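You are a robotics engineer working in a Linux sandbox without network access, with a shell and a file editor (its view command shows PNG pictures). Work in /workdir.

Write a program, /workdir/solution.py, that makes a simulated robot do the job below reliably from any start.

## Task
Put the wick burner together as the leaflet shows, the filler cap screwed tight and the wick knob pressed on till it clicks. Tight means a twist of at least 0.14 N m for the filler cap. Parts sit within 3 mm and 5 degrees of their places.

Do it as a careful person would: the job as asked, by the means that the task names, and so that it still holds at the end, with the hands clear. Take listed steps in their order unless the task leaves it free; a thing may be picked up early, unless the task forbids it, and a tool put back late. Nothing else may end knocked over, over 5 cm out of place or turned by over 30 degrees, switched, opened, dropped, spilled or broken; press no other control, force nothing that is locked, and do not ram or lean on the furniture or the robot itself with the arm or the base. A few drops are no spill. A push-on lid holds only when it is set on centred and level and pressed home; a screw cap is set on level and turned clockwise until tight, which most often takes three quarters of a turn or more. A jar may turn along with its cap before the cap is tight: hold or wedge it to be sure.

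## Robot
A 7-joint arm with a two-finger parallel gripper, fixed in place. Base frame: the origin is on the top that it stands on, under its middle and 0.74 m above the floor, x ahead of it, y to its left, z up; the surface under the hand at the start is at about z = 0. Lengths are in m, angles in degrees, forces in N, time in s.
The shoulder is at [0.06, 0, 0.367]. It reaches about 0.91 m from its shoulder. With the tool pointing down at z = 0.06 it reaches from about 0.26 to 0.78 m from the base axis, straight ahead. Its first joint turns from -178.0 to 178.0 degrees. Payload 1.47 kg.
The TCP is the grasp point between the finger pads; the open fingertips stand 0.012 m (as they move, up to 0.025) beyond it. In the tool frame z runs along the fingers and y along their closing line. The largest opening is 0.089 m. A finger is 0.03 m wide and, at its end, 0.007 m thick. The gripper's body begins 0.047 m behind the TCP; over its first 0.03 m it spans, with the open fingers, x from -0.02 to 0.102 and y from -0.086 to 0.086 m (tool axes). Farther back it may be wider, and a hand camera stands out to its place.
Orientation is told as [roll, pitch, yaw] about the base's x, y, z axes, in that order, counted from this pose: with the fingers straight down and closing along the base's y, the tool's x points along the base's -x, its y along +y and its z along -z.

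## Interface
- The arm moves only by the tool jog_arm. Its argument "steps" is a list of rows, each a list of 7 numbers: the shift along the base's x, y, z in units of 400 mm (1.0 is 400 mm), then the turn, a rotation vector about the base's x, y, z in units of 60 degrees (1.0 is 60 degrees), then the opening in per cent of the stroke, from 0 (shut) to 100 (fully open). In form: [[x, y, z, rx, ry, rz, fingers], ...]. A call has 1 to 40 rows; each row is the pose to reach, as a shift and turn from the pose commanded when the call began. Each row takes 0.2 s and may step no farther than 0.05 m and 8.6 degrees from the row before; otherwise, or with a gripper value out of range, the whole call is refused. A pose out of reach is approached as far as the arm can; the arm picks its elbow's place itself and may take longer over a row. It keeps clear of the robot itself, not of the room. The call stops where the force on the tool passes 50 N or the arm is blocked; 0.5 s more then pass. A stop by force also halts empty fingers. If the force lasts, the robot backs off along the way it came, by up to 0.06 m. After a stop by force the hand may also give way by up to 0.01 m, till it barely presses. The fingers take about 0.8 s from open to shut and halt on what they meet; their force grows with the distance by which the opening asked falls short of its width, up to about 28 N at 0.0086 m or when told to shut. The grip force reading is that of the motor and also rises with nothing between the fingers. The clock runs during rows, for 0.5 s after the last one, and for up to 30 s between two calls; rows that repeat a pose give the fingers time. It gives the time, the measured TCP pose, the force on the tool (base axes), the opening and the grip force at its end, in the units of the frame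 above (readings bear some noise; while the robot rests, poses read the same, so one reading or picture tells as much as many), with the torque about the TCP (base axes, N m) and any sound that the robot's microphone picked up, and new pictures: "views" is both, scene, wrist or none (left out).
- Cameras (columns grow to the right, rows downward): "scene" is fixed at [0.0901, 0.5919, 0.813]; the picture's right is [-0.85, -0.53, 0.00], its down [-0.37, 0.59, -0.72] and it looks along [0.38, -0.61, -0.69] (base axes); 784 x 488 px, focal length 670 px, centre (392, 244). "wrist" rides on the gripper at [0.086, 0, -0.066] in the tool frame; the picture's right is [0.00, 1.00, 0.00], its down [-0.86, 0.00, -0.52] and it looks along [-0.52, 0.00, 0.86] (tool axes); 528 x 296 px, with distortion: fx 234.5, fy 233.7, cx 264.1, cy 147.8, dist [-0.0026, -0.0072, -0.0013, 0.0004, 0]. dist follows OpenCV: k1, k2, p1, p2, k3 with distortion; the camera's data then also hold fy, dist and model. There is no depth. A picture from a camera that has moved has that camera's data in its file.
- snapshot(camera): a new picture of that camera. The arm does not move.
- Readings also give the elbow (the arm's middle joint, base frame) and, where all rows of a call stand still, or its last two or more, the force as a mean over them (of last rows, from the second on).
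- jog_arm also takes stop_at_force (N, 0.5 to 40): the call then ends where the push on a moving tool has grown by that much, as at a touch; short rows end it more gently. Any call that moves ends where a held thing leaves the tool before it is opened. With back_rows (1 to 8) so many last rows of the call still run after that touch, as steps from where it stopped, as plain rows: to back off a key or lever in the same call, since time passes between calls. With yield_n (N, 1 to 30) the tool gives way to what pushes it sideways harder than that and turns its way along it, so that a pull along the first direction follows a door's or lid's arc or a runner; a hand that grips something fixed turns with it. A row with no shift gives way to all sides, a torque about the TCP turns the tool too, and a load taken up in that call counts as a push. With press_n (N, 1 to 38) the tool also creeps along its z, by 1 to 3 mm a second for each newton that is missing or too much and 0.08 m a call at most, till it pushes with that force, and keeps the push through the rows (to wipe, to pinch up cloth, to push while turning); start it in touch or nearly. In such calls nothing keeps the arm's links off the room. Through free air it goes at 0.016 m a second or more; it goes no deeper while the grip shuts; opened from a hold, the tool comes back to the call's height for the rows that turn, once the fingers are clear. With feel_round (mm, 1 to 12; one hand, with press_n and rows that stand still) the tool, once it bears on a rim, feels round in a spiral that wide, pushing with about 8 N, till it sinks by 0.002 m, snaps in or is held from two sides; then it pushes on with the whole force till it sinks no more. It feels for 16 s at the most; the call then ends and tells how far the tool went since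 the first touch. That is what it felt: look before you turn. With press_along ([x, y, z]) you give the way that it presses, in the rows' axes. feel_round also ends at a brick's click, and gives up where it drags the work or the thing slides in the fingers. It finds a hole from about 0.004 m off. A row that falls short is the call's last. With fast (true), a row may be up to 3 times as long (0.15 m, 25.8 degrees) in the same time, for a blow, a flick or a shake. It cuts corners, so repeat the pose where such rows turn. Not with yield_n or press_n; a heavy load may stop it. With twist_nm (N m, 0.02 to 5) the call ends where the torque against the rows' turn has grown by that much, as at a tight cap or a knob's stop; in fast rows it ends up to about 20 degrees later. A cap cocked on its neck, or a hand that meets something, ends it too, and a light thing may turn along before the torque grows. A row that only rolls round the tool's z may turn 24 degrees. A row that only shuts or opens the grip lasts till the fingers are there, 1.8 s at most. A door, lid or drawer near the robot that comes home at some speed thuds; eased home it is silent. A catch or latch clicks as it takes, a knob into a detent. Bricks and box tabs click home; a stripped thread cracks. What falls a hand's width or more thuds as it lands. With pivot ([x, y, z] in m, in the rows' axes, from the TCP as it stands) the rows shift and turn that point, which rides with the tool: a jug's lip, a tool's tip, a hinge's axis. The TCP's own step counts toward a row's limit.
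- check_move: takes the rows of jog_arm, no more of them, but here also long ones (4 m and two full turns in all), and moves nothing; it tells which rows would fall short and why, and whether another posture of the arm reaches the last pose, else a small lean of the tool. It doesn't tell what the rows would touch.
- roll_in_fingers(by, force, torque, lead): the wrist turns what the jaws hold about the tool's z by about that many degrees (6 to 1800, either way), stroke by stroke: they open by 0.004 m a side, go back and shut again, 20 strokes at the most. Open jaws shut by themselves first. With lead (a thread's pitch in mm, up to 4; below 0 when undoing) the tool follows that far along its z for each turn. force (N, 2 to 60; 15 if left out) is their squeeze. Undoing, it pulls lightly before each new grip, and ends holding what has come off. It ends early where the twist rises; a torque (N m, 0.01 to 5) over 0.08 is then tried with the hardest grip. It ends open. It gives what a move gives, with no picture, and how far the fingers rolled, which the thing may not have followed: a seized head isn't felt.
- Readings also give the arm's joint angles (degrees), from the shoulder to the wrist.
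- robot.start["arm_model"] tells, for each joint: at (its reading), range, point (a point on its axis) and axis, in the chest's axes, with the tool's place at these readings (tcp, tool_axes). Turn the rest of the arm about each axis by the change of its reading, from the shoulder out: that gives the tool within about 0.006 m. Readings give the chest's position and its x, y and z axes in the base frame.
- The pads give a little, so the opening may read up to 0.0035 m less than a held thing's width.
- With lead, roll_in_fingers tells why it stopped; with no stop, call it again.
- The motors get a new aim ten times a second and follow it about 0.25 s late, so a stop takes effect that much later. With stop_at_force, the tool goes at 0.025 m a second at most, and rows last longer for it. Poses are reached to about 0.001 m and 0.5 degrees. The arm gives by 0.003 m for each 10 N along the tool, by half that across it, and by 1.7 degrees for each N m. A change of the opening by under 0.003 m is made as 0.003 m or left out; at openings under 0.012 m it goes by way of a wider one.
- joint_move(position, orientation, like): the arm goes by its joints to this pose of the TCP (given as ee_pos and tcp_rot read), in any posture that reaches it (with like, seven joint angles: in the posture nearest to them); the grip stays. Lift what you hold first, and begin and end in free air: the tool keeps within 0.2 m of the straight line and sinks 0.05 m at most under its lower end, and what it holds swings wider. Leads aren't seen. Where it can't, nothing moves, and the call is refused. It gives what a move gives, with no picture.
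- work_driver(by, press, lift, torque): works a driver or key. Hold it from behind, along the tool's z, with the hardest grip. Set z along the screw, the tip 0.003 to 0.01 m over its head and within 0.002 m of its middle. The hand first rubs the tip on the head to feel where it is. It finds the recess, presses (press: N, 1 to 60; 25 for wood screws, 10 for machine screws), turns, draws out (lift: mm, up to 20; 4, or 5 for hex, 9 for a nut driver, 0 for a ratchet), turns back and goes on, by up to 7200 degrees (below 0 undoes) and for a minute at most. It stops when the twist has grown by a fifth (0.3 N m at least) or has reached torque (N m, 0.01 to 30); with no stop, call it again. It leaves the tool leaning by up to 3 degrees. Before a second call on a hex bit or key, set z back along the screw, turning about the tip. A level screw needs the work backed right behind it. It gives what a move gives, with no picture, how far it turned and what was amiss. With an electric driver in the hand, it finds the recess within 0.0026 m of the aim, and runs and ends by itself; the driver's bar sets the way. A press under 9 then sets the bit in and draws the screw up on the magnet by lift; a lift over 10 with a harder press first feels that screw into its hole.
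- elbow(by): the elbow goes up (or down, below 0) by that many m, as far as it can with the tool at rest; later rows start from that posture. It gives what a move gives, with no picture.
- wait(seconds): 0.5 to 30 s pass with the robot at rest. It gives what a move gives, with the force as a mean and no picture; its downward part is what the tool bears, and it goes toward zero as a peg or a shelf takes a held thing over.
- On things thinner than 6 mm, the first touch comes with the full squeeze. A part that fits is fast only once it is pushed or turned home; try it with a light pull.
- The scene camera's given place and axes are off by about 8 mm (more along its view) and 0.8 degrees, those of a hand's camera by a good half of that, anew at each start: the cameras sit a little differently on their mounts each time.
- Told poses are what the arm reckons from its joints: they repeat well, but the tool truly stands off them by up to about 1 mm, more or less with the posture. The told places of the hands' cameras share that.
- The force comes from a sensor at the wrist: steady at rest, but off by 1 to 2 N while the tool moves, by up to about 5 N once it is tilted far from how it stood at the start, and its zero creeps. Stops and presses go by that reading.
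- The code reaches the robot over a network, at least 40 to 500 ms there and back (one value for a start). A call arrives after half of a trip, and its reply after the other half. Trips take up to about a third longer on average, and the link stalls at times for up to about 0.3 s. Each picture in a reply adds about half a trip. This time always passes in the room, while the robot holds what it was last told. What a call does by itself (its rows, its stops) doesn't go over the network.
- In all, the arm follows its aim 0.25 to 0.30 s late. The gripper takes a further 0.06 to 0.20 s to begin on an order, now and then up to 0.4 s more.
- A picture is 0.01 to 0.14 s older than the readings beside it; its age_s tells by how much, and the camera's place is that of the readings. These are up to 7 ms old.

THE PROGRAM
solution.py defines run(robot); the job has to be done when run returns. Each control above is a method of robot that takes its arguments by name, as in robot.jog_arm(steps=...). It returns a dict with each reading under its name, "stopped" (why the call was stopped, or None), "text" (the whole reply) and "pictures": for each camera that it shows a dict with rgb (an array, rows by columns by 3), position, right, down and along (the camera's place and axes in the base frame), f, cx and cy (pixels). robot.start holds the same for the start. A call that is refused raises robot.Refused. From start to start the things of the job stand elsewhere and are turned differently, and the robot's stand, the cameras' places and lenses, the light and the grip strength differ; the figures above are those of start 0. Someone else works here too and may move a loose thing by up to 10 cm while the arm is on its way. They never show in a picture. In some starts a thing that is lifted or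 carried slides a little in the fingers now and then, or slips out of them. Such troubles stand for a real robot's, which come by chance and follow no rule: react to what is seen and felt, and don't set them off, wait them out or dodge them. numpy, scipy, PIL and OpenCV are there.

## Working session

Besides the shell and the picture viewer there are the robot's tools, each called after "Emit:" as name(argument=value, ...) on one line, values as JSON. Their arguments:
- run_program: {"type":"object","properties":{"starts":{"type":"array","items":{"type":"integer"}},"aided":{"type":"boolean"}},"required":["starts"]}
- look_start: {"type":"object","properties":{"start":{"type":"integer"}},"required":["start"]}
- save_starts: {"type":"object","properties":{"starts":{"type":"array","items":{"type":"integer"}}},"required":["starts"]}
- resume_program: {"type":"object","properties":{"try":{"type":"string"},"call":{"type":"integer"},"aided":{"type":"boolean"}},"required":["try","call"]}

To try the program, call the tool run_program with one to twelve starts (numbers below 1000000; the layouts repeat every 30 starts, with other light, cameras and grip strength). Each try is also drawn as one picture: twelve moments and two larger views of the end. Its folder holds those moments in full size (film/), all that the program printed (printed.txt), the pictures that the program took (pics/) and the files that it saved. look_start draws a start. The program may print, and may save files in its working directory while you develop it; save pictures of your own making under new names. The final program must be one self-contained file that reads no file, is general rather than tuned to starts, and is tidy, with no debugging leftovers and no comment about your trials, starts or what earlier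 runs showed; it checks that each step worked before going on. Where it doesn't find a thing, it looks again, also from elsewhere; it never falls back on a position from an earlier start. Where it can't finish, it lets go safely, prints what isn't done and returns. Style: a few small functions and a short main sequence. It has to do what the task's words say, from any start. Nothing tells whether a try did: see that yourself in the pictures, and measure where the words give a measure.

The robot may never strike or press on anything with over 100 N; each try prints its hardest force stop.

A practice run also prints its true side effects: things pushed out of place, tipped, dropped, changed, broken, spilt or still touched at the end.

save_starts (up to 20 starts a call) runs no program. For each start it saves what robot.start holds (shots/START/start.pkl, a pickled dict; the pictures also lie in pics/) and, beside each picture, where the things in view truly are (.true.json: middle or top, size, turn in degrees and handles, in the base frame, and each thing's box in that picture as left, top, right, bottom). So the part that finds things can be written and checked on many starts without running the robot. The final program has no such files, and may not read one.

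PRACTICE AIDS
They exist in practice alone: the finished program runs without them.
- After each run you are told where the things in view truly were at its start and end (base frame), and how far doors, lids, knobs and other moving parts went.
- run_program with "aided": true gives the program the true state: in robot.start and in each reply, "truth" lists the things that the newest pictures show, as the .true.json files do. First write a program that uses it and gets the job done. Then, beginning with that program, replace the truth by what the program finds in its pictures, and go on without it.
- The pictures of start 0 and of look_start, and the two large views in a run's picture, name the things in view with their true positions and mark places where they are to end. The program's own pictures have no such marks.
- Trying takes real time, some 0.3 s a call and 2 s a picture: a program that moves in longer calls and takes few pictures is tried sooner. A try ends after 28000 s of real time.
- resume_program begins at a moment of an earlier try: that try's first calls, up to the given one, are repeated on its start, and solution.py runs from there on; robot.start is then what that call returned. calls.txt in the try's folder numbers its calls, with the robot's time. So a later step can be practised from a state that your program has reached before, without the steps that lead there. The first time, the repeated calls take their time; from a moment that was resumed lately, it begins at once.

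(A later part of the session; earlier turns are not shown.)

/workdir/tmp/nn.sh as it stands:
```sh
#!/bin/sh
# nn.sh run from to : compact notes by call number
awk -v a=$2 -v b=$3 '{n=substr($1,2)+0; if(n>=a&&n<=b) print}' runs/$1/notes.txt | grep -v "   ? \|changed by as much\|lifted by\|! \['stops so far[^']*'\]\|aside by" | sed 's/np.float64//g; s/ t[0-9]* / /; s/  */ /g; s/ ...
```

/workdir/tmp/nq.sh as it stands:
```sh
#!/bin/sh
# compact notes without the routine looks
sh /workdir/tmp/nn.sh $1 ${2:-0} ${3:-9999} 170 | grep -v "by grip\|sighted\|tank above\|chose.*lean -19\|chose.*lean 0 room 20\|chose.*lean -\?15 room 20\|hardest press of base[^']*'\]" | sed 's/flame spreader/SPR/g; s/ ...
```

Emit:
run_program(starts=[196,13,22,8], aided=true)

```text
start 196: the program ran to its end; ended at 529 s after 268 calls; force stops 0; side effects: none; picture: runs/051_start196/film.png
truly, at the start (base frame, m): stove tank middle [0.501, -0.061, 0.086], turned 177.0 degrees; stove wick middle [0.346, 0.043, 0.025], turned 157.0 degrees; stove wick middle [0.313, 0.057, 0.025], turned 157.0 degrees; stove wick middle [0.28, 0.071, 0.025], turned 157.0 degrees; stove wick middle [0.332, 0.01, 0.025], turned 157.0 degrees; stove wick middle [0.299, 0.024, 0.025], turned 157.0 degrees; stove wick middle [0.266, 0.038, 0.025], turned 157.0 degrees; narrow burner sleeve middle [0.661, 0.01, 0.036], turned -172.0 degrees; flame spreader middle [0.755, 0.087, 0.012], turned -159.0 degrees; wide burner sleeve middle [0.684, -0.09, 0.039], turned 176.0 degrees; wind shield middle [0.267, -0.186, 0.049], turned 172.0 degrees; pan support middle [0.751, -0.258, 0.013], turned 169.0 degrees; filler cap middle [0.889, -0.027, 0.009], turned 171.0 degrees; wick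 knob middle [0.272, -0.069, 0.011], turned -158.0 degrees; leaflet middle [0.395, -0.408, 0.133], turned 180.0 degrees; wick holder middle [0.306, 0.041, 0.011], turned 157.0 degrees
truly, at the end (base frame, m): stove tank middle [0.501, -0.061, 0.086], turned 177.0 degrees; stove wick middle [0.486, -0.033, 0.081], turned 154.0 degrees; stove wick middle [0.468, -0.06, 0.081], turned 116.0 degrees; stove wick middle [0.483, -0.089, 0.081], turned -170.0 degrees; stove wick middle [0.517, -0.091, 0.081], turned 163.0 degrees; stove wick middle [0.534, -0.063, 0.081], turned 15.0 degrees; stove wick middle [0.248, -0.193, 0.007], turned 141.0 degrees; narrow burner sleeve middle [0.661, 0.01, 0.036], turned -172.0 degrees; flame spreader middle [0.755, 0.087, 0.012], turned -159.0 degrees; wide burner sleeve middle [0.684, -0.09, 0.039], turned 176.0 degrees; wind shield middle [0.267, -0.186, 0.049], turned 172.0 degrees; pan support middle [0.751, -0.258, 0.013], turned 169.0 degrees; filler cap middle [0.889, -0.027, 0.009], turned 171.0 degrees; wick knob middle [0.272, -0.069, 0.011], turned -158.0 degrees; wick holder middle [0.306, 0.04, 0.011], turned 157.0 degrees; leaflet middle [0.395, -0.408, 0.133], turned 180.0 degrees
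{'wick 6': 'wind shield', 'filler cap': 'wide sleeve', 'wick knob': 'pan support'}
wick 6: the wick 6 has slipped away
wick 6: it is out of reach
wick 6: it is out of reach
wick 6: it is out of reach
wick 6: it is out of reach
wick 6: it is out of reach
wick 6: it is out of reach
wick 6: it is out of reach
Not done: wick 6, filler cap, wick knob, narrow sleeve, wide sleeve, flame spreader, wind shield, pan support (the wick 6 could not be fitted)

start 13: the program ran to its end; ended at 1143 s after 496 calls; force stops 0; side effects: none; picture: runs/051_start13/film.png
truly, at the start (base frame, m): stove tank middle [0.456, 0.26, 0.086], turned 179.0 degrees; stove wick middle [0.273, 0.35, 0.025], turned 169.0 degrees; stove wick middle [0.237, 0.357, 0.025], turned 169.0 degrees; stove wick middle [0.202, 0.364, 0.025], turned 169.0 degrees; stove wick middle [0.265, 0.314, 0.025], turned 169.0 degrees; stove wick middle [0.23, 0.321, 0.025], turned 169.0 degrees; stove wick middle [0.195, 0.328, 0.025], turned 169.0 degrees; narrow burner sleeve middle [0.573, 0.433, 0.036], turned -156.0 degrees; flame spreader middle [0.715, 0.399, 0.012], turned 148.0 degrees; wide burner sleeve middle [0.648, 0.25, 0.039], turned -173.0 degrees; wind shield middle [0.243, 0.166, 0.049], turned -167.0 degrees; pan support middle [0.732, 0.088, 0.013], turned -170.0 degrees; filler cap middle [0.738, 0.273, 0.009], turned 168.0 degrees; wick knob middle [0.233, 0.443, 0.011], turned 162.0 degrees; leaflet middle [0.394, -0.066, 0.133], turned 178.0 degrees
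truly, at the end (base frame, m): stove tank middle [0.456, 0.26, 0.086], turned 179.0 degrees; stove wick middle [0.441, 0.289, 0.081], turned 118.0 degrees; stove wick middle [0.44, 0.233, 0.081], turned 168.0 degrees; stove wick middle [0.473, 0.231, 0.081], turned -169.0 degrees; stove wick middle [0.49, 0.26, 0.081], turned -152.0 degrees; stove wick middle [-0.131, 0.477, 0.007], turned 39.0 degrees; narrow burner sleeve middle [0.573, 0.433, 0.036], turned -156.0 degrees; flame spreader middle [0.715, 0.399, 0.012], turned 148.0 degrees; wide burner sleeve middle [0.648, 0.25, 0.039], turned -173.0 degrees; wind shield middle [0.738, -0.128, 0.049], turned 144.0 degrees; pan support middle [0.732, 0.088, 0.013], turned -170.0 degrees; filler cap middle [0.738, 0.273, 0.009], turned 168.0 degrees; wick knob middle [0.233, 0.443, 0.011], turned 162.0 degrees; wick holder middle [0.234, 0.338, 0.011], turned 169.0 degrees
{'wick 6': 'wind shield', 'filler cap': 'wide sleeve', 'wick knob': 'pan support'}
wick 6: the wick 6 has slipped away
wick 6: it is not where it was
wick 6: it is not where it was
wick 6: it is not where it was
wick 6: it is not where it was
wick 6: stopped in row 2: the arm was blocked (arm near the robot's body); the commanded pose is now the measured one
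wick 6: stopped in row 3: the arm was blocked (arm near the robot's body); the commanded pose is now the measured one
wick 6: stopped in row 2: the arm was blocked (arm near the robot's body); the commanded pose is now the measured one
Not done: wick 6, filler cap, wick knob, narrow sleeve, wide sleeve, flame spreader, wind shield, pan support (the wick 6 could not be fitted)

start 22: the program ran to its end; ended at 2409 s after 1147 calls; force stops 0; side effects: none; picture: runs/051_start22/film.png
truly, at the start (base frame, m): stove tank middle [0.375, 0.323, 0.086], turned -135.0 degrees; stove wick middle [0.179, 0.264, 0.025], turned -101.0 degrees; stove wick middle [0.172, 0.228, 0.025], turned -101.0 degrees; stove wick middle [0.165, 0.193, 0.025], turned -101.0 degrees; stove wick middle [0.214, 0.257, 0.025], turned -101.0 degrees; stove wick middle [0.207, 0.222, 0.025], turned -101.0 degrees; stove wick middle [0.2, 0.186, 0.025], turned -101.0 degrees; narrow burner sleeve middle [0.496, 0.457, 0.036], turned -156.0 degrees; flame spreader middle [0.607, 0.41, 0.012], turned -148.0 degrees; wide burner sleeve middle [0.582, 0.276, 0.039], turned -140.0 degrees; wind shield middle [0.282, 0.093, 0.049], turned -150.0 degrees; pan support middle [0.762, 0.446, 0.013], turned -141.0 degrees; filler cap middle [0.477, 0.573, 0.009], turned -156.0 degrees; wick knob middle [0.173, 0.024, 0.011], turned -174.0 degrees; wick holder middle [0.189, 0.225, 0.011], turned -101.0 degrees; leaflet middle [0.544, -0.054, 0.133], turned -138.0 degrees
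truly, at the end (base frame, m): stove tank middle [0.375, 0.323, 0.086], turned -135.0 degrees; stove wick middle [0.367, 0.355, 0.081], turned -37.0 degrees; stove wick middle [0.398, 0.347, 0.081], turned 99.0 degrees; stove wick middle [0.408, 0.315, 0.081], turned -86.0 degrees; stove wick middle [0.384, 0.291, 0.081], turned -176.0 degrees; stove wick middle [0.352, 0.3, 0.081], turned -135.0 degrees; stove wick middle [0.344, 0.331, 0.081], turned -135.0 degrees; narrow burner sleeve middle [0.496, 0.457, 0.036], turned -156.0 degrees; flame spreader middle [0.607, 0.41, 0.012], turned -148.0 degrees; wide burner sleeve middle [0.437, 0.106, 0.039], turned -135.0 degrees; wind shield middle [0.593, 0.282, 0.049], turned -144.0 degrees; pan support middle [0.742, 0.437, 0.013], turned -139.0 degrees; filler cap middle [0.353, 0.24, 0.062], turned -52.0 degrees; wick knob middle [0.735, 0.418, 0.011], turned 44.0 degrees; wick holder middle [0.189, 0.225, 0.011], turned -101.0 degrees; leaflet middle [0.544, -0.054, 0.133], turned -138.0 degrees
{'wick 6': 'wide sleeve', 'filler cap': 'wind shield', 'wick knob': 'pan support'}
wick 6: the wick 6 has slipped away
filler cap: the filler cap has slipped away
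wick knob: the wick knob has slipped away
wick knob: the fingers do not get round it
wick knob: it is not where it was
wick knob: the fingers do not get round it
wick knob: the fingers do not get round it
wick knob: it is not where it was
wick knob: the grip missed
wick knob: the fingers do not get round it
Not done: wick knob, narrow sleeve, wide sleeve, flame spreader, wind shield, pan support (the wick knob could not be fitted)

start 8: the program ran to its end; ended at 2737 s after 1360 calls; force stops 4, the hardest at 51 N; side effects: none; picture: runs/051_start8/film.png
truly, at the start (base frame, m): stove tank middle [0.51, -0.084, 0.086], turned 179.0 degrees; stove wick middle [0.336, -0.004, 0.025], turned 148.0 degrees; stove wick middle [0.306, 0.016, 0.025], turned 148.0 degrees; stove wick middle [0.276, 0.035, 0.025], turned 148.0 degrees; stove wick middle [0.317, -0.034, 0.025], turned 148.0 degrees; stove wick middle [0.287, -0.015, 0.025], turned 148.0 degrees; stove wick middle [0.256, 0.005, 0.025], turned 148.0 degrees; narrow burner sleeve middle [0.67, 0.063, 0.036], turned 171.0 degrees; flame spreader middle [0.751, 0.065, 0.012], turned 168.0 degrees; wide burner sleeve middle [0.684, -0.089, 0.039], turned 179.0 degrees; wind shield middle [0.303, -0.154, 0.049], turned 179.0 degrees; pan support middle [0.836, -0.211, 0.013], turned 172.0 degrees; filler cap middle [0.848, 0.068, 0.009], turned 161.0 degrees; wick knob middle [0.151, -0.092, 0.011], turned 170.0 degrees; leaflet middle [0.352, -0.377, 0.133], turned -166.0 degrees
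truly, at the end (base frame, m): stove tank middle [0.51, -0.085, 0.086], turned 179.0 degrees; stove wick middle [0.494, -0.056, 0.081], turned 178.0 degrees; stove wick middle [0.477, -0.084, 0.081], turned 125.0 degrees; stove wick middle [0.493, -0.112, 0.081], turned -142.0 degrees; stove wick middle [0.526, -0.114, 0.081], turned 56.0 degrees; stove wick middle [0.542, -0.086, 0.081], turned 11.0 degrees; stove wick middle [0.526, -0.056, 0.081], turned 85.0 degrees; narrow burner sleeve middle [0.67, 0.063, 0.036], turned 171.0 degrees; flame spreader middle [0.751, 0.065, 0.012], turned 168.0 degrees; wide burner sleeve middle [0.332, -0.188, 0.039], turned -129.0 degrees; wind shield middle [0.66, -0.275, 0.049], turned -88.0 degrees; pan support middle [0.836, -0.211, 0.013], turned 172.0 degrees; filler cap middle [0.435, -0.126, 0.062], turned -52.0 degrees; wick knob middle [0.822, -0.197, 0.012], turned 165.0 degrees; leaflet middle [0.352, -0.377, 0.133], turned -166.0 degrees; wick holder middle [0.296, 0.0, 0.011], turned 147.0 degrees
{'wick 6': 'wind shield', 'filler cap': 'wide sleeve', 'wick knob': 'pan support'}
wick 6: the wick 6 has slipped away
wick 6: the fingers do not get round it
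wick 6: stopped in row 13: the force on the tool passed its limit at 50 N (the readings are from after the stop); the commanded pose is now the measured one
wick 6: stopped in row 12: the force on the tool passed its limit at 50 N (the readings are from after the stop); the commanded pose is now the measured one
wick 6: stopped in row 13: the force on the tool passed its limit at 51 N (the readings are from after the stop); the commanded pose is now the measured one
wick 6: stopped in row 17: the force on the tool passed its limit at 50 N (the readings are from after the stop); the commanded pose is now the measured one
wick 6: the grip missed
filler cap: the filler cap has slipped away
wick knob: the wick knob has slipped away
wick knob: it is out of reach
wick knob: it is not where it was
wick knob: it is out of reach
wick knob: it is not where it was
wick knob: it is not where it was
wick knob: it is out of reach
wick knob: it is not where it was
Not done: wick knob, narrow sleeve, wide sleeve, flame spreader, wind shield, pan support (the wick knob could not be fitted)
```

```bash
cd /workdir && for s in 196 13; do echo "=== $s"; n=$(grep FORCED runs/051_start$s/notes.txt | head -1 | cut -d' ' -f1 | tr -d '#'); sh tmp/nq.sh 051_start$s $n 9999 150 | head -52; done
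```

```text
=== 196
#224 ! ['heard: thud']
#224 FORCED DROP wick 6 [ 0.2666 -0.187 0.1377]
#224 TROUBLE wick 6 the wick 6 has slipped away
#225 wick 6 trouble [0.265 0.038 0.004]  [ -16.8 -230.6 -6. ] tilt 90
#231 wick 6 above 0.27 [ 0.166 -0.36]  [ 82.5 166.5 -2. ] tilt 90
#234 wick 6 above 0.28 [0.13 0.049]  [ 118.2 -241.9 -2. ] tilt 90
#245 wick 6 scan 0.20 [ 0.903 -0.389]  [-386.3 298.1 60. ] tilt 0
#247 TROUBLE wick 6 it is out of reach
#248 wick 6 trouble [ 0.903 -0.389]  [-386.3 298.1 60. ] tilt 0
#250 TROUBLE wick 6 it is out of reach
#251 wick 6 trouble [ 0.903 -0.389]  [-386.3 298.1 60. ] tilt 0
#253 TROUBLE wick 6 it is out of reach
#254 wick 6 trouble [ 0.903 -0.389]  [-386.3 298.1 60. ] tilt 0
#256 TROUBLE wick 6 it is out of reach
#257 wick 6 trouble [ 0.903 -0.389]  [-386.3 298.1 60. ] tilt 0
#259 TROUBLE wick 6 it is out of reach
#260 wick 6 trouble [ 0.903 -0.389]  [-386.3 298.1 60. ] tilt 0
#262 TROUBLE wick 6 it is out of reach
#263 wick 6 trouble [ 0.903 -0.389]  [-386.3 298.1 60. ] tilt 0
#265 TROUBLE wick 6 it is out of reach
#266 wick 6 trouble [ 0.903 -0.389]  [-386.3 298.1 60. ] tilt 0
#268 cpu 110
=== 13
#223 ! ['heard: thud']
#223 FORCED DROP wick 6 [0.2433 0.1655 0.1381]
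#223 TROUBLE wick 6 the wick 6 has slipped away
#224 wick 6 trouble [0.195 0.327 0.004]  [ 43.7 -127. -5. ] tilt 90
#230 wick 6 above 0.25 [0.121 0.096]  [118.1 103.8 -1. ] tilt 90
#233 wick 6 above 0.28 [ 0.134 -0.012]  [104.9 212.3 -1. ] tilt 90
#244 wick 6 scan 0.22 [ 0.878 -0.065]  [-404.8 296. 60. ] tilt 0
#248 wick 6 above 0.40 [ 0.874 -0.064]  [-401.3 295.5 60. ] tilt 0
#248 examined 1 [0.4, 0.41, 0.28, -0.06]
#248 wick 6 examined standing [ 0.874 -0.065]  [-401.3 295.5 60. ] tilt 0
#251 chose #0 of 3 twist -32 lean 35 room 11.5  [ 26. 67. -38. 73. 28. 21. 23.]
#252 wick 6 look 0.10 drawback 0 width 14 [ 0.872 -0.063]  [-398.7 294. 60. ] tilt 0
#252 TROUBLE wick 6 it is not where it was
#253 wick 6 trouble [ 0.874 -0.065]  [-401.3 295.5 60. ] tilt 0
#262 wick 6 above 0.17 [ 0.877 -0.056]  [-403.7 287. 60. ] tilt 0
#267 wick 6 above 0.38 [ 0.874 -0.064]  [-401. 295.1 60. ] tilt 0
#267 examined 1 [0.38, 0.37, 0.28, -0.12]
#267 wick 6 examined standing [ 0.874 -0.064]  [-400.9 295. 60. ] tilt 0
#270 chose #0 of 3 twist -32 lean 35 room 11.9  [ 14. 60. -21. 74. -8. 19. 45.]
#271 wick 6 look 0.12 drawback 0 width 14 [ 0.871 -0.062]  [-398.1 293. 60. ] tilt 0
#271 TROUBLE wick 6 it is not where it was
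#272 wick 6 trouble [ 0.874 -0.064]  [-400.9 295. 60. ] tilt 0
#280 wick 6 above 0.21 [ 0.849 -0.116]  [-376.1 346.8 60. ] tilt 0
#285 wick 6 above 0.38 [ 0.874 -0.064]  [-400.9 295.1 60. ] tilt 0
#285 examined 1 [0.38, 0.4, 0.28, -0.08]
#285 wick 6 examined standing [ 0.874 -0.064]  [-400.9 295.1 60. ] tilt 0
#288 chose #0 of 3 twist -32 lean 35 room 11.9  [ 12. 60. -18. 74. -13. 19. 49.]
#289 wick 6 look 0.14 drawback 0 width 14 [ 0.871 -0.063]  [-398.3 293.8 60. ] tilt 0
#289 TROUBLE wick 6 it is not where it was
#290 wick 6 trouble [ 0.874 -0.064]  [-400.9 295.1 60. ] tilt 0
#298 wick 6 above 0.41 [ 0.875 -0.064]  [-401.8 295.4 60. ] tilt 0
#298 examined 1 [0.4, 0.41, 0.28, -0.1]
#298 wick 6 examined standing [ 0.875 -0.064]  [-401.7 295.3 60. ] tilt 0
#301 chose #0 of 3 twist -32 lean 35 room 11.7  [ 20. 63. -29. 74. 9. 19. 35.]
#302 wick 6 look -0.00 drawback 0 width 14 [ 0.868 -0.063]  [-394.5 293.6 60. ] tilt 0
#302 TROUBLE wick 6 it is not where it was
#303 wick 6 trouble [ 0.875 -0.064]  [-401.7 295.3 60. ] tilt 0
#311 wick 6 above 0.23 [ 0.892 -0.329]  [-419.4 559.6 60. ] tilt 0
#314 chose #0 of 6 twist 10 lean 30 room 20.0  [ -2. 37. -6. 82. 14. 33. -18.]
#315 wick 6 above 0.27 [ 0.921 -0.199]  [-448. 429.7 60. ] tilt 0
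#327 wick 6 scan 0.21 [ 0.142 -0.154]  [ 97.2 354.1 -1. ] tilt 90
#332 wick 6 above 0.26 [ 0.132 -0.106]  [106.7 306.1 -1. ] tilt 90
#344 wick 6 scan 0.17 [ 0.778 -0.178]  [-304.9 409. 60. ] tilt 0
#348 wick 6 above 0.24 [ 0.608 -0.224]  [-135.1 454.9 60. ] tilt 0
#352 wind shield above 0.80 [0.243 0.165]  [-0.1 1.] tilt 0
#354 chose #0 of 358 twist 1 lean -8 room 20.0  [ 78. -39. -54. 163. -37. 58. 27.]
#355 wind shield look 0.81 drawback 0 width 5 [0.242 0.165]  [0.7 0.8] tilt 0
#358 gap 0.0047 [0.1, -1.1, 3.9]
#366 chose #0 of 49 twist -4 lean -8 room 20.0  [-12. 69. -14. 31. 14. 88. 1.]
#366 aside at [ 0.7377 -0.1297 0. 0. 0. 40. ]
#370 foot above seat 0.1 [0.7, -0.7, 0.4]
#377 wick 6 above 0.67 [0.24 0.199]  [-0.8 0.5 -1. ] tilt 90
```

```bash
cd /workdir && for s in 22 8; do echo "=== $s"; n=$(grep FORCED runs/051_start$s/notes.txt | tail -1 | cut -d' ' -f1 | tr -d '#'); sh tmp/nq.sh 051_start$s $n 9999 140 | head -42; done; echo; n=$(grep FORCED runs/051_start8/notes.txt | head -1 | cut -d' ' -f1 | tr -d '#'); sh tmp/nq.sh 051_start8 $n 9999 150 | head -60
```

```text
=== 22
#937 FORCED DROP wick knob [0.7596 0.4504 0.0517]
#937 TROUBLE wick knob the wick knob has slipped away
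#938 wick knob trouble [0.548 0.155]  [186.8 263.3] tilt 0
#946 wick knob above 0.47 [0.654 0.422]  [80.7 -3.5] tilt 0
#955 examined 3 [0.3, 0.3, 0.33, 0.29, 0.29, 0.29]
#955 wick knob examined lying [0.658 0.419]  [76.9 -0.6] tilt 0
#971 chose #0 of 17 twist -2 lean 8 room 4.6  [32. 62. 6. 59. -7. 50. 5.]
#972 wick knob look 0.28 drawback 0 width 33 [0.658 0.418]  [76.7 -0.5] tilt 0
#975 TROUBLE wick knob the fingers do not get round it
#976 wick knob trouble [0.658 0.418]  [76.7 -0.5] tilt 0
#984 wick knob above 0.53 [0.654 0.426]  [80.9 -8.] tilt 0
#994 examined 3 [0.36, 0.35, 0.33, 0.26, 0.35, 0.34]
#994 wick knob examined standing [0.653 0.425]  [81.8 -7.2] tilt 0
#997 chose #0 of 70 twist -9 lean 8 room 8.8  [38. 63. -3. 57. 2. 52. 9.]
#998 wick knob look 0.26 drawback 0 width 26 [0.661 0.424]  [74.3 -5.6] tilt 0
#998 TROUBLE wick knob it is not where it was
#999 wick knob trouble [0.653 0.425]  [81.8 -7.2] tilt 0
#1006 wick knob above 0.50 [0.658 0.421]  [77.4 -2.6] tilt 0
#1014 examined 3 [0.31, 0.32, 0.3, 0.25, 0.3, 0.31]
#1014 wick knob examined standing [0.654 0.426]  [80.9 -7.8] tilt 0
#1017 chose #0 of 76 twist -8 lean 8 room 9.4  [34. 64. 5. 57. -7. 52. 12.]
#1018 wick knob look 0.31 drawback 0 width 26 [0.66 0.425]  [75.1 -7.2] tilt 0
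#1021 TROUBLE wick knob the fingers do not get round it
#1022 wick knob trouble [0.66 0.425]  [75.1 -7.2] tilt 0
#1030 wick knob above 0.55 [0.721 0.374]  [13.8 43.8] tilt 0
#1040 examined 3 [0.28, 0.28, 0.3, 0.25, 0.33, 0.33]
#1040 wick knob examined inverted [0.725 0.371]  [ 9.7 46.7] tilt 0
#1056 chose #0 of 18 twist 47 lean 30 room 3.7  [ 10. 56. 18. 80. 17. 27. -64.]
#1057 wick knob look 0.20 drawback 92 width 26 [0.724 0.371]  [10.6 46.8] tilt 0
#1061 TROUBLE wick knob the fingers do not get round it
#1062 wick knob trouble [0.725 0.371]  [ 9.7 46.7] tilt 0
#1070 wick knob above 0.51 [0.725 0.373]  [ 9.7 45.3] tilt 0
#1079 examined 3 [0.3, 0.29, 0.29, 0.3, 0.29, 0.28]
#1079 wick knob examined standing [0.731 0.375]  [ 3.5 43.1] tilt 0
#1082 chose #0 of 12 twist 43 lean 24 room 1.1  [ 8. 61. 24. 71. -6. 34. -45.]
#1083 wick knob look 0.16 drawback 0 width 26 [0.725 0.38]  [10.4 38.] tilt 0
#1083 TROUBLE wick knob it is not where it was
#1084 wick knob trouble [0.731 0.375]  [ 3.5 43.1] tilt 0
#1093 wick knob above 0.58 [0.664 0.423]  [71.2 -4.9] tilt 0
#1102 examined 3 [0.33, 0.33, 0.36, 0.26, 0.32, 0.32]
#1102 wick knob examined lying [0.663 0.419]  [71.9 -0.6] tilt 0
#1116 chose #0 of 5 twist -55 lean 30 room 2.5  [ 60. 54. -22. 85. -17. 28. 73.]
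=== 8
#950 FORCED DROP wick knob [ 0.8357 -0.2054 0.0511]
#950 TROUBLE wick knob the wick knob has slipped away
#951 wick knob trouble [0.412 0.084]  [ 410.3 -280.6 -2. ] tilt 78
#959 wick knob above 0.00 [ 0.836 -0.205]  [-13.7 8.4 -2. ] tilt 78
#964 wick knob above 0.00 [ 0.836 -0.205]  [-13.7 8.4 -2. ] tilt 78
#976 wick knob scan 0.17 [ 0.101 -0.113]  [720.7 -84.1 -2. ] tilt 78
#982 wick knob above 0.36 [ 0.114 -0.062]  [ 708.5 -134.8 -2. ] tilt 78
#982 examined 1 [0.35, 0.35, 0.36, 0.32, 0.34, 0.34]
#982 wick knob examined lying [ 0.112 -0.061]  [ 710.1 -135.5 -2. ] tilt 78
#1021 TROUBLE wick knob it is out of reach
#1022 wick knob trouble [ 0.112 -0.061]  [ 710.1 -135.5 -2. ] tilt 78
#1027 wick knob above 0.33 [ 0.067 -0.125]  [755.1 -72.5 -2. ] tilt 78
#1030 wick knob above 0.37 [ 0.148 -0.071]  [ 673.9 -125.8 -2. ] tilt 78
#1041 wick knob scan 0.14 [ 0.099 -0.112]  [722.8 -84.8 -2. ] tilt 78
#1047 wick knob above 0.34 [ 0.187 -0.073]  [ 634.7 -124.2 -2. ] tilt 78
#1047 examined 1 [0.34, 0.34, 0.33, 0.31, 0.33, 0.33]
#1047 wick knob examined standing [ 0.188 -0.072]  [ 634.4 -124.8 -2. ] tilt 78
#1051 chose #1 of 199 twist 8 lean -22 room 18.2  [-45. -9. 23. 168. 1. 42. -8.]
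#1052 wick knob look 0.01 drawback 0 width 26 [ 0.185 -0.071]  [ 637.4 -125.8 -2. ] tilt 78
#1052 TROUBLE wick knob it is not where it was
#1053 wick knob trouble [ 0.188 -0.072]  [ 634.4 -124.8 -2. ] tilt 78
#1060 wick knob above 0.28 [ 0.033 -0.165]  [788.8 -32.4 -2. ] tilt 78
#1063 wick knob above 0.39 [ 0.065 -0.194]  [757.5 -3.4 -2. ] tilt 78
#1074 examined 4 [0.1, 0.1, 0.09, 0.09, 0.09, 0.09]
#1074 wick knob examined standing [ 0.06 -0.197]  [761.6 0. -2. ] tilt 78
#1086 wick knob scan 0.16 [ 0.098 -0.113]  [724. -83.7 -2. ] tilt 78
#1092 wick knob above 0.35 [ 0.113 -0.062]  [ 709.3 -135.3 -2. ] tilt 78
#1092 examined 1 [0.34, 0.34, 0.35, 0.33, 0.33, 0.33]
#1092 wick knob examined lying [ 0.113 -0.059]  [ 708.5 -137.8 -2. ] tilt 78
#1127 TROUBLE wick knob it is out of reach
#1128 wick knob trouble [ 0.113 -0.059]  [ 708.5 -137.8 -2. ] tilt 78
#1133 wick knob above 0.34 [ 0.064 -0.124]  [758.5 -73.5 -2. ] tilt 78
#1136 wick knob above 0.35 [ 0.148 -0.071]  [ 674.3 -126. -2. ] tilt 78
#1147 wick knob scan 0.15 [ 0.1 -0.112]  [721.5 -85.2 -2. ] tilt 78
#1153 wick knob above 0.15 [ 0.084 -0.079]  [ 738.3 -118.4 -2. ] tilt 78
#1166 wick knob scan 0.16 [ 0.083 -0.151]  [738.5 -46.1 -2. ] tilt 78
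#1173 wick knob above 0.38 [ 0.156 -0.05]  [ 666.1 -147.4 -2. ] tilt 78
#1173 examined 1 [0.37, 0.37, 0.37, 0.34, 0.36, 0.36]
#1173 wick knob examined standing [ 0.156 -0.047]  [ 665.7 -149.8 -2. ] tilt 78
#1179 chose #3 of 106 twist -1 lean -28 room 18.1  [-14. -8. -14. 169. -3. 47. 3.]
#1180 wick knob look 0.01 drawback 0 width 26 [ 0.157 -0.054]  [ 664.7 -142.8 -2. ] tilt 78
#1180 TROUBLE wick knob it is not where it was

#229 ! ['heard: thud']
#229 FORCED DROP wick 6 [ 0.3025 -0.1537 0.1377]
#229 TROUBLE wick 6 the wick 6 has slipped away
#230 wick 6 trouble [0.255 0.003 0.004]  [ 64.1 -134.4 -6. ] tilt 90
#236 wick 6 above 0.28 [0.115 0.075]  [ 204.4 -205.7 -2. ] tilt 90
#239 wick 6 above 0.25 [0.111 0.127]  [ 208.1 -258. -2. ] tilt 90
#250 wick 6 scan 0.18 [ 0.126 -0.092]  [192.7 -39.1 -2. ] tilt 90
#255 wick 6 above 0.24 [ 0.12 -0.076]  [198.6 -54.8 -2. ] tilt 90
#268 wick 6 scan 0.18 [ 0.724 -0.521]  [-197.6 406.6 60. ] tilt 0
#274 chose #0 of 5 twist -143 lean -15 room 18.0  [-31. 44. -25. 70. 30. 59. 130.]
#275 wick 6 above 0.16 [ 0.616 -0.549]  [-90.3 434.8 60. ] tilt 0
#278 wind shield above 0.74 [ 0.303 -0.154]  [ 0.4 -0.1] tilt 0
#282 wind shield look 0.80 drawback 0 width 5 [ 0.302 -0.154]  [ 0.8 -0.3] tilt 0
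#285 TROUBLE wick 6 the fingers do not get round it
#286 wick 6 trouble [ 0.724 -0.521]  [-197.6 406.6 60. ] tilt 0
#294 wick 6 above 0.37 [ 0.677 -0.54]  [-151.4 425.6 60. ] tilt 0
#299 wick 6 above 0.25 [ 0.863 -0.435]  [-336.9 320.6 60. ] tilt 0
#311 wick 6 scan 0.19 [ 0.688 -0.536]  [-161.7 421.9 60. ] tilt 0
#317 wick 6 above 0.22 [ 0.681 -0.542]  [-155.2 427.8 60. ] tilt 0
#330 wick 6 scan 0.21 [ 0.327 -0.083]  [ -8.5 -48. -2. ] tilt 90
#336 wick 6 above 0.37 [ 0.327 -0.085]  [ -8. -45.8 -2. ] tilt 90
#338 ! ['stopped in row 13: the force on the tool passed its limit at 50 N (the readings are from after the stop); 
#338 TROUBLE wick 6 stopped in row 13: the force on the tool passed its limit at 50 N (the readings are from after the stop); 
#339 wick 6 trouble [ 0.327 -0.085]  [ -8. -45.8 -2. ] tilt 90
#346 wick 6 above 0.44 [ 0.254 -0.078]  [ 65.3 -52.9 -2. ] tilt 90
#349 examined 2 [0.01, -0.02, 0.13, 0.02]
#349 wick 6 examined lying [ 0.276 -0.077]  [ 43.3 -54. -2. ] tilt 90
#353 wick 6 above 0.44 [ 0.388 -0.135]  [-68.8 3.7 -2. ] tilt 90
#355 ! ['stopped in row 12: the force on the tool passed its limit at 50 N (the readings are from after the stop); 
#355 TROUBLE wick 6 stopped in row 12: the force on the tool passed its limit at 50 N (the readings are from after the stop); 
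#356 wick 6 trouble [ 0.388 -0.135]  [-68.8 3.7 -2. ] tilt 90
#363 wick 6 above 0.36 [ 0.389 -0.137]  [-70.2 5.6 -2. ] tilt 90
#367 wick 6 above 0.35 [ 0.356 -0.195]  [-37.2 64.2 -2. ] tilt 90
#378 wick 6 scan 0.20 [ 0.398 -0.162]  [-79.5 31.1 -2. ] tilt 90
#383 wick 6 above 0.42 [ 0.365 -0.187]  [-46.3 56. -2. ] tilt 90
#385 ! ['stopped in row 13: the force on the tool passed its limit at 51 N (the readings are from after the stop); 
#385 TROUBLE wick 6 stopped in row 13: the force on the tool passed its limit at 51 N (the readings are from after the stop); 
#386 wick 6 trouble [ 0.365 -0.187]  [-46.3 56. -2. ] tilt 90
#393 wick 6 above 0.45 [ 0.394 -0.046]  [-74.6 -84.8 -2. ] tilt 90
#404 examined 4 [0.01, 0.01, 0.1, 0.01]
#404 wick 6 examined lying [ 0.392 -0.042]  [-73.1 -88.8 -2. ] tilt 90
#408 wick 6 above 0.44 [ 0.36 -0.205]  [-40.6 74.2 -2. ] tilt 90
#410 ! ['stopped in row 17: the force on the tool passed its limit at 50 N (the readings are from after the stop); 
#410 TROUBLE wick 6 stopped in row 17: the force on the tool passed its limit at 50 N (the readings are from after the stop); 
#411 wick 6 trouble [ 0.36 -0.205]  [-40.6 74.2 -2. ] tilt 90
#417 wick 6 above 0.49 [ 0.295 -0.227]  [24.3 95.8 -2. ] tilt 90
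#417 descent refused
#417 examined 1 [0.07, 0.09, 0.47, -0.05]
#417 wick 6 examined lying [ 0.289 -0.228]  [29.8 96.9 -2. ] tilt 90
#434 wind shield above 0.68 [ 0.344 -0.155]  [0.3 0.8] tilt 0
#437 wind shield look 0.80 drawback 0 width 5 [ 0.343 -0.154]  [ 1.1 -0.4] tilt 0
#440 gap 0.0048 [0.2, -1.2, 0.7]
#446 aside at [ 0.6601 -0.2748 0. 0. 0. 180. ]
#450 foot above seat 0.3 [0.7, -0.6, -1.8]
#457 wick 6 above 0.36 [ 0.306 -0.141]  [13.1 9.9 -2. ] tilt 90
#473 chose #0 of 29 twist -100 lean -15 room 7.0  [-14. -4. -18. 167. 51. 16. 65.]
#474 wick 6 look 0.31 drawback 152 width 14 [ 0.307 -0.141]  [12.2 10. -2. ] tilt 90
#477 gap 0.0093 [0.0, -1.3, 2.5]
#477 TROUBLE wick 6 the grip missed
#478 wick 6 trouble [ 0.307 -0.141]  [12.2 10. -2. ] tilt 89
```

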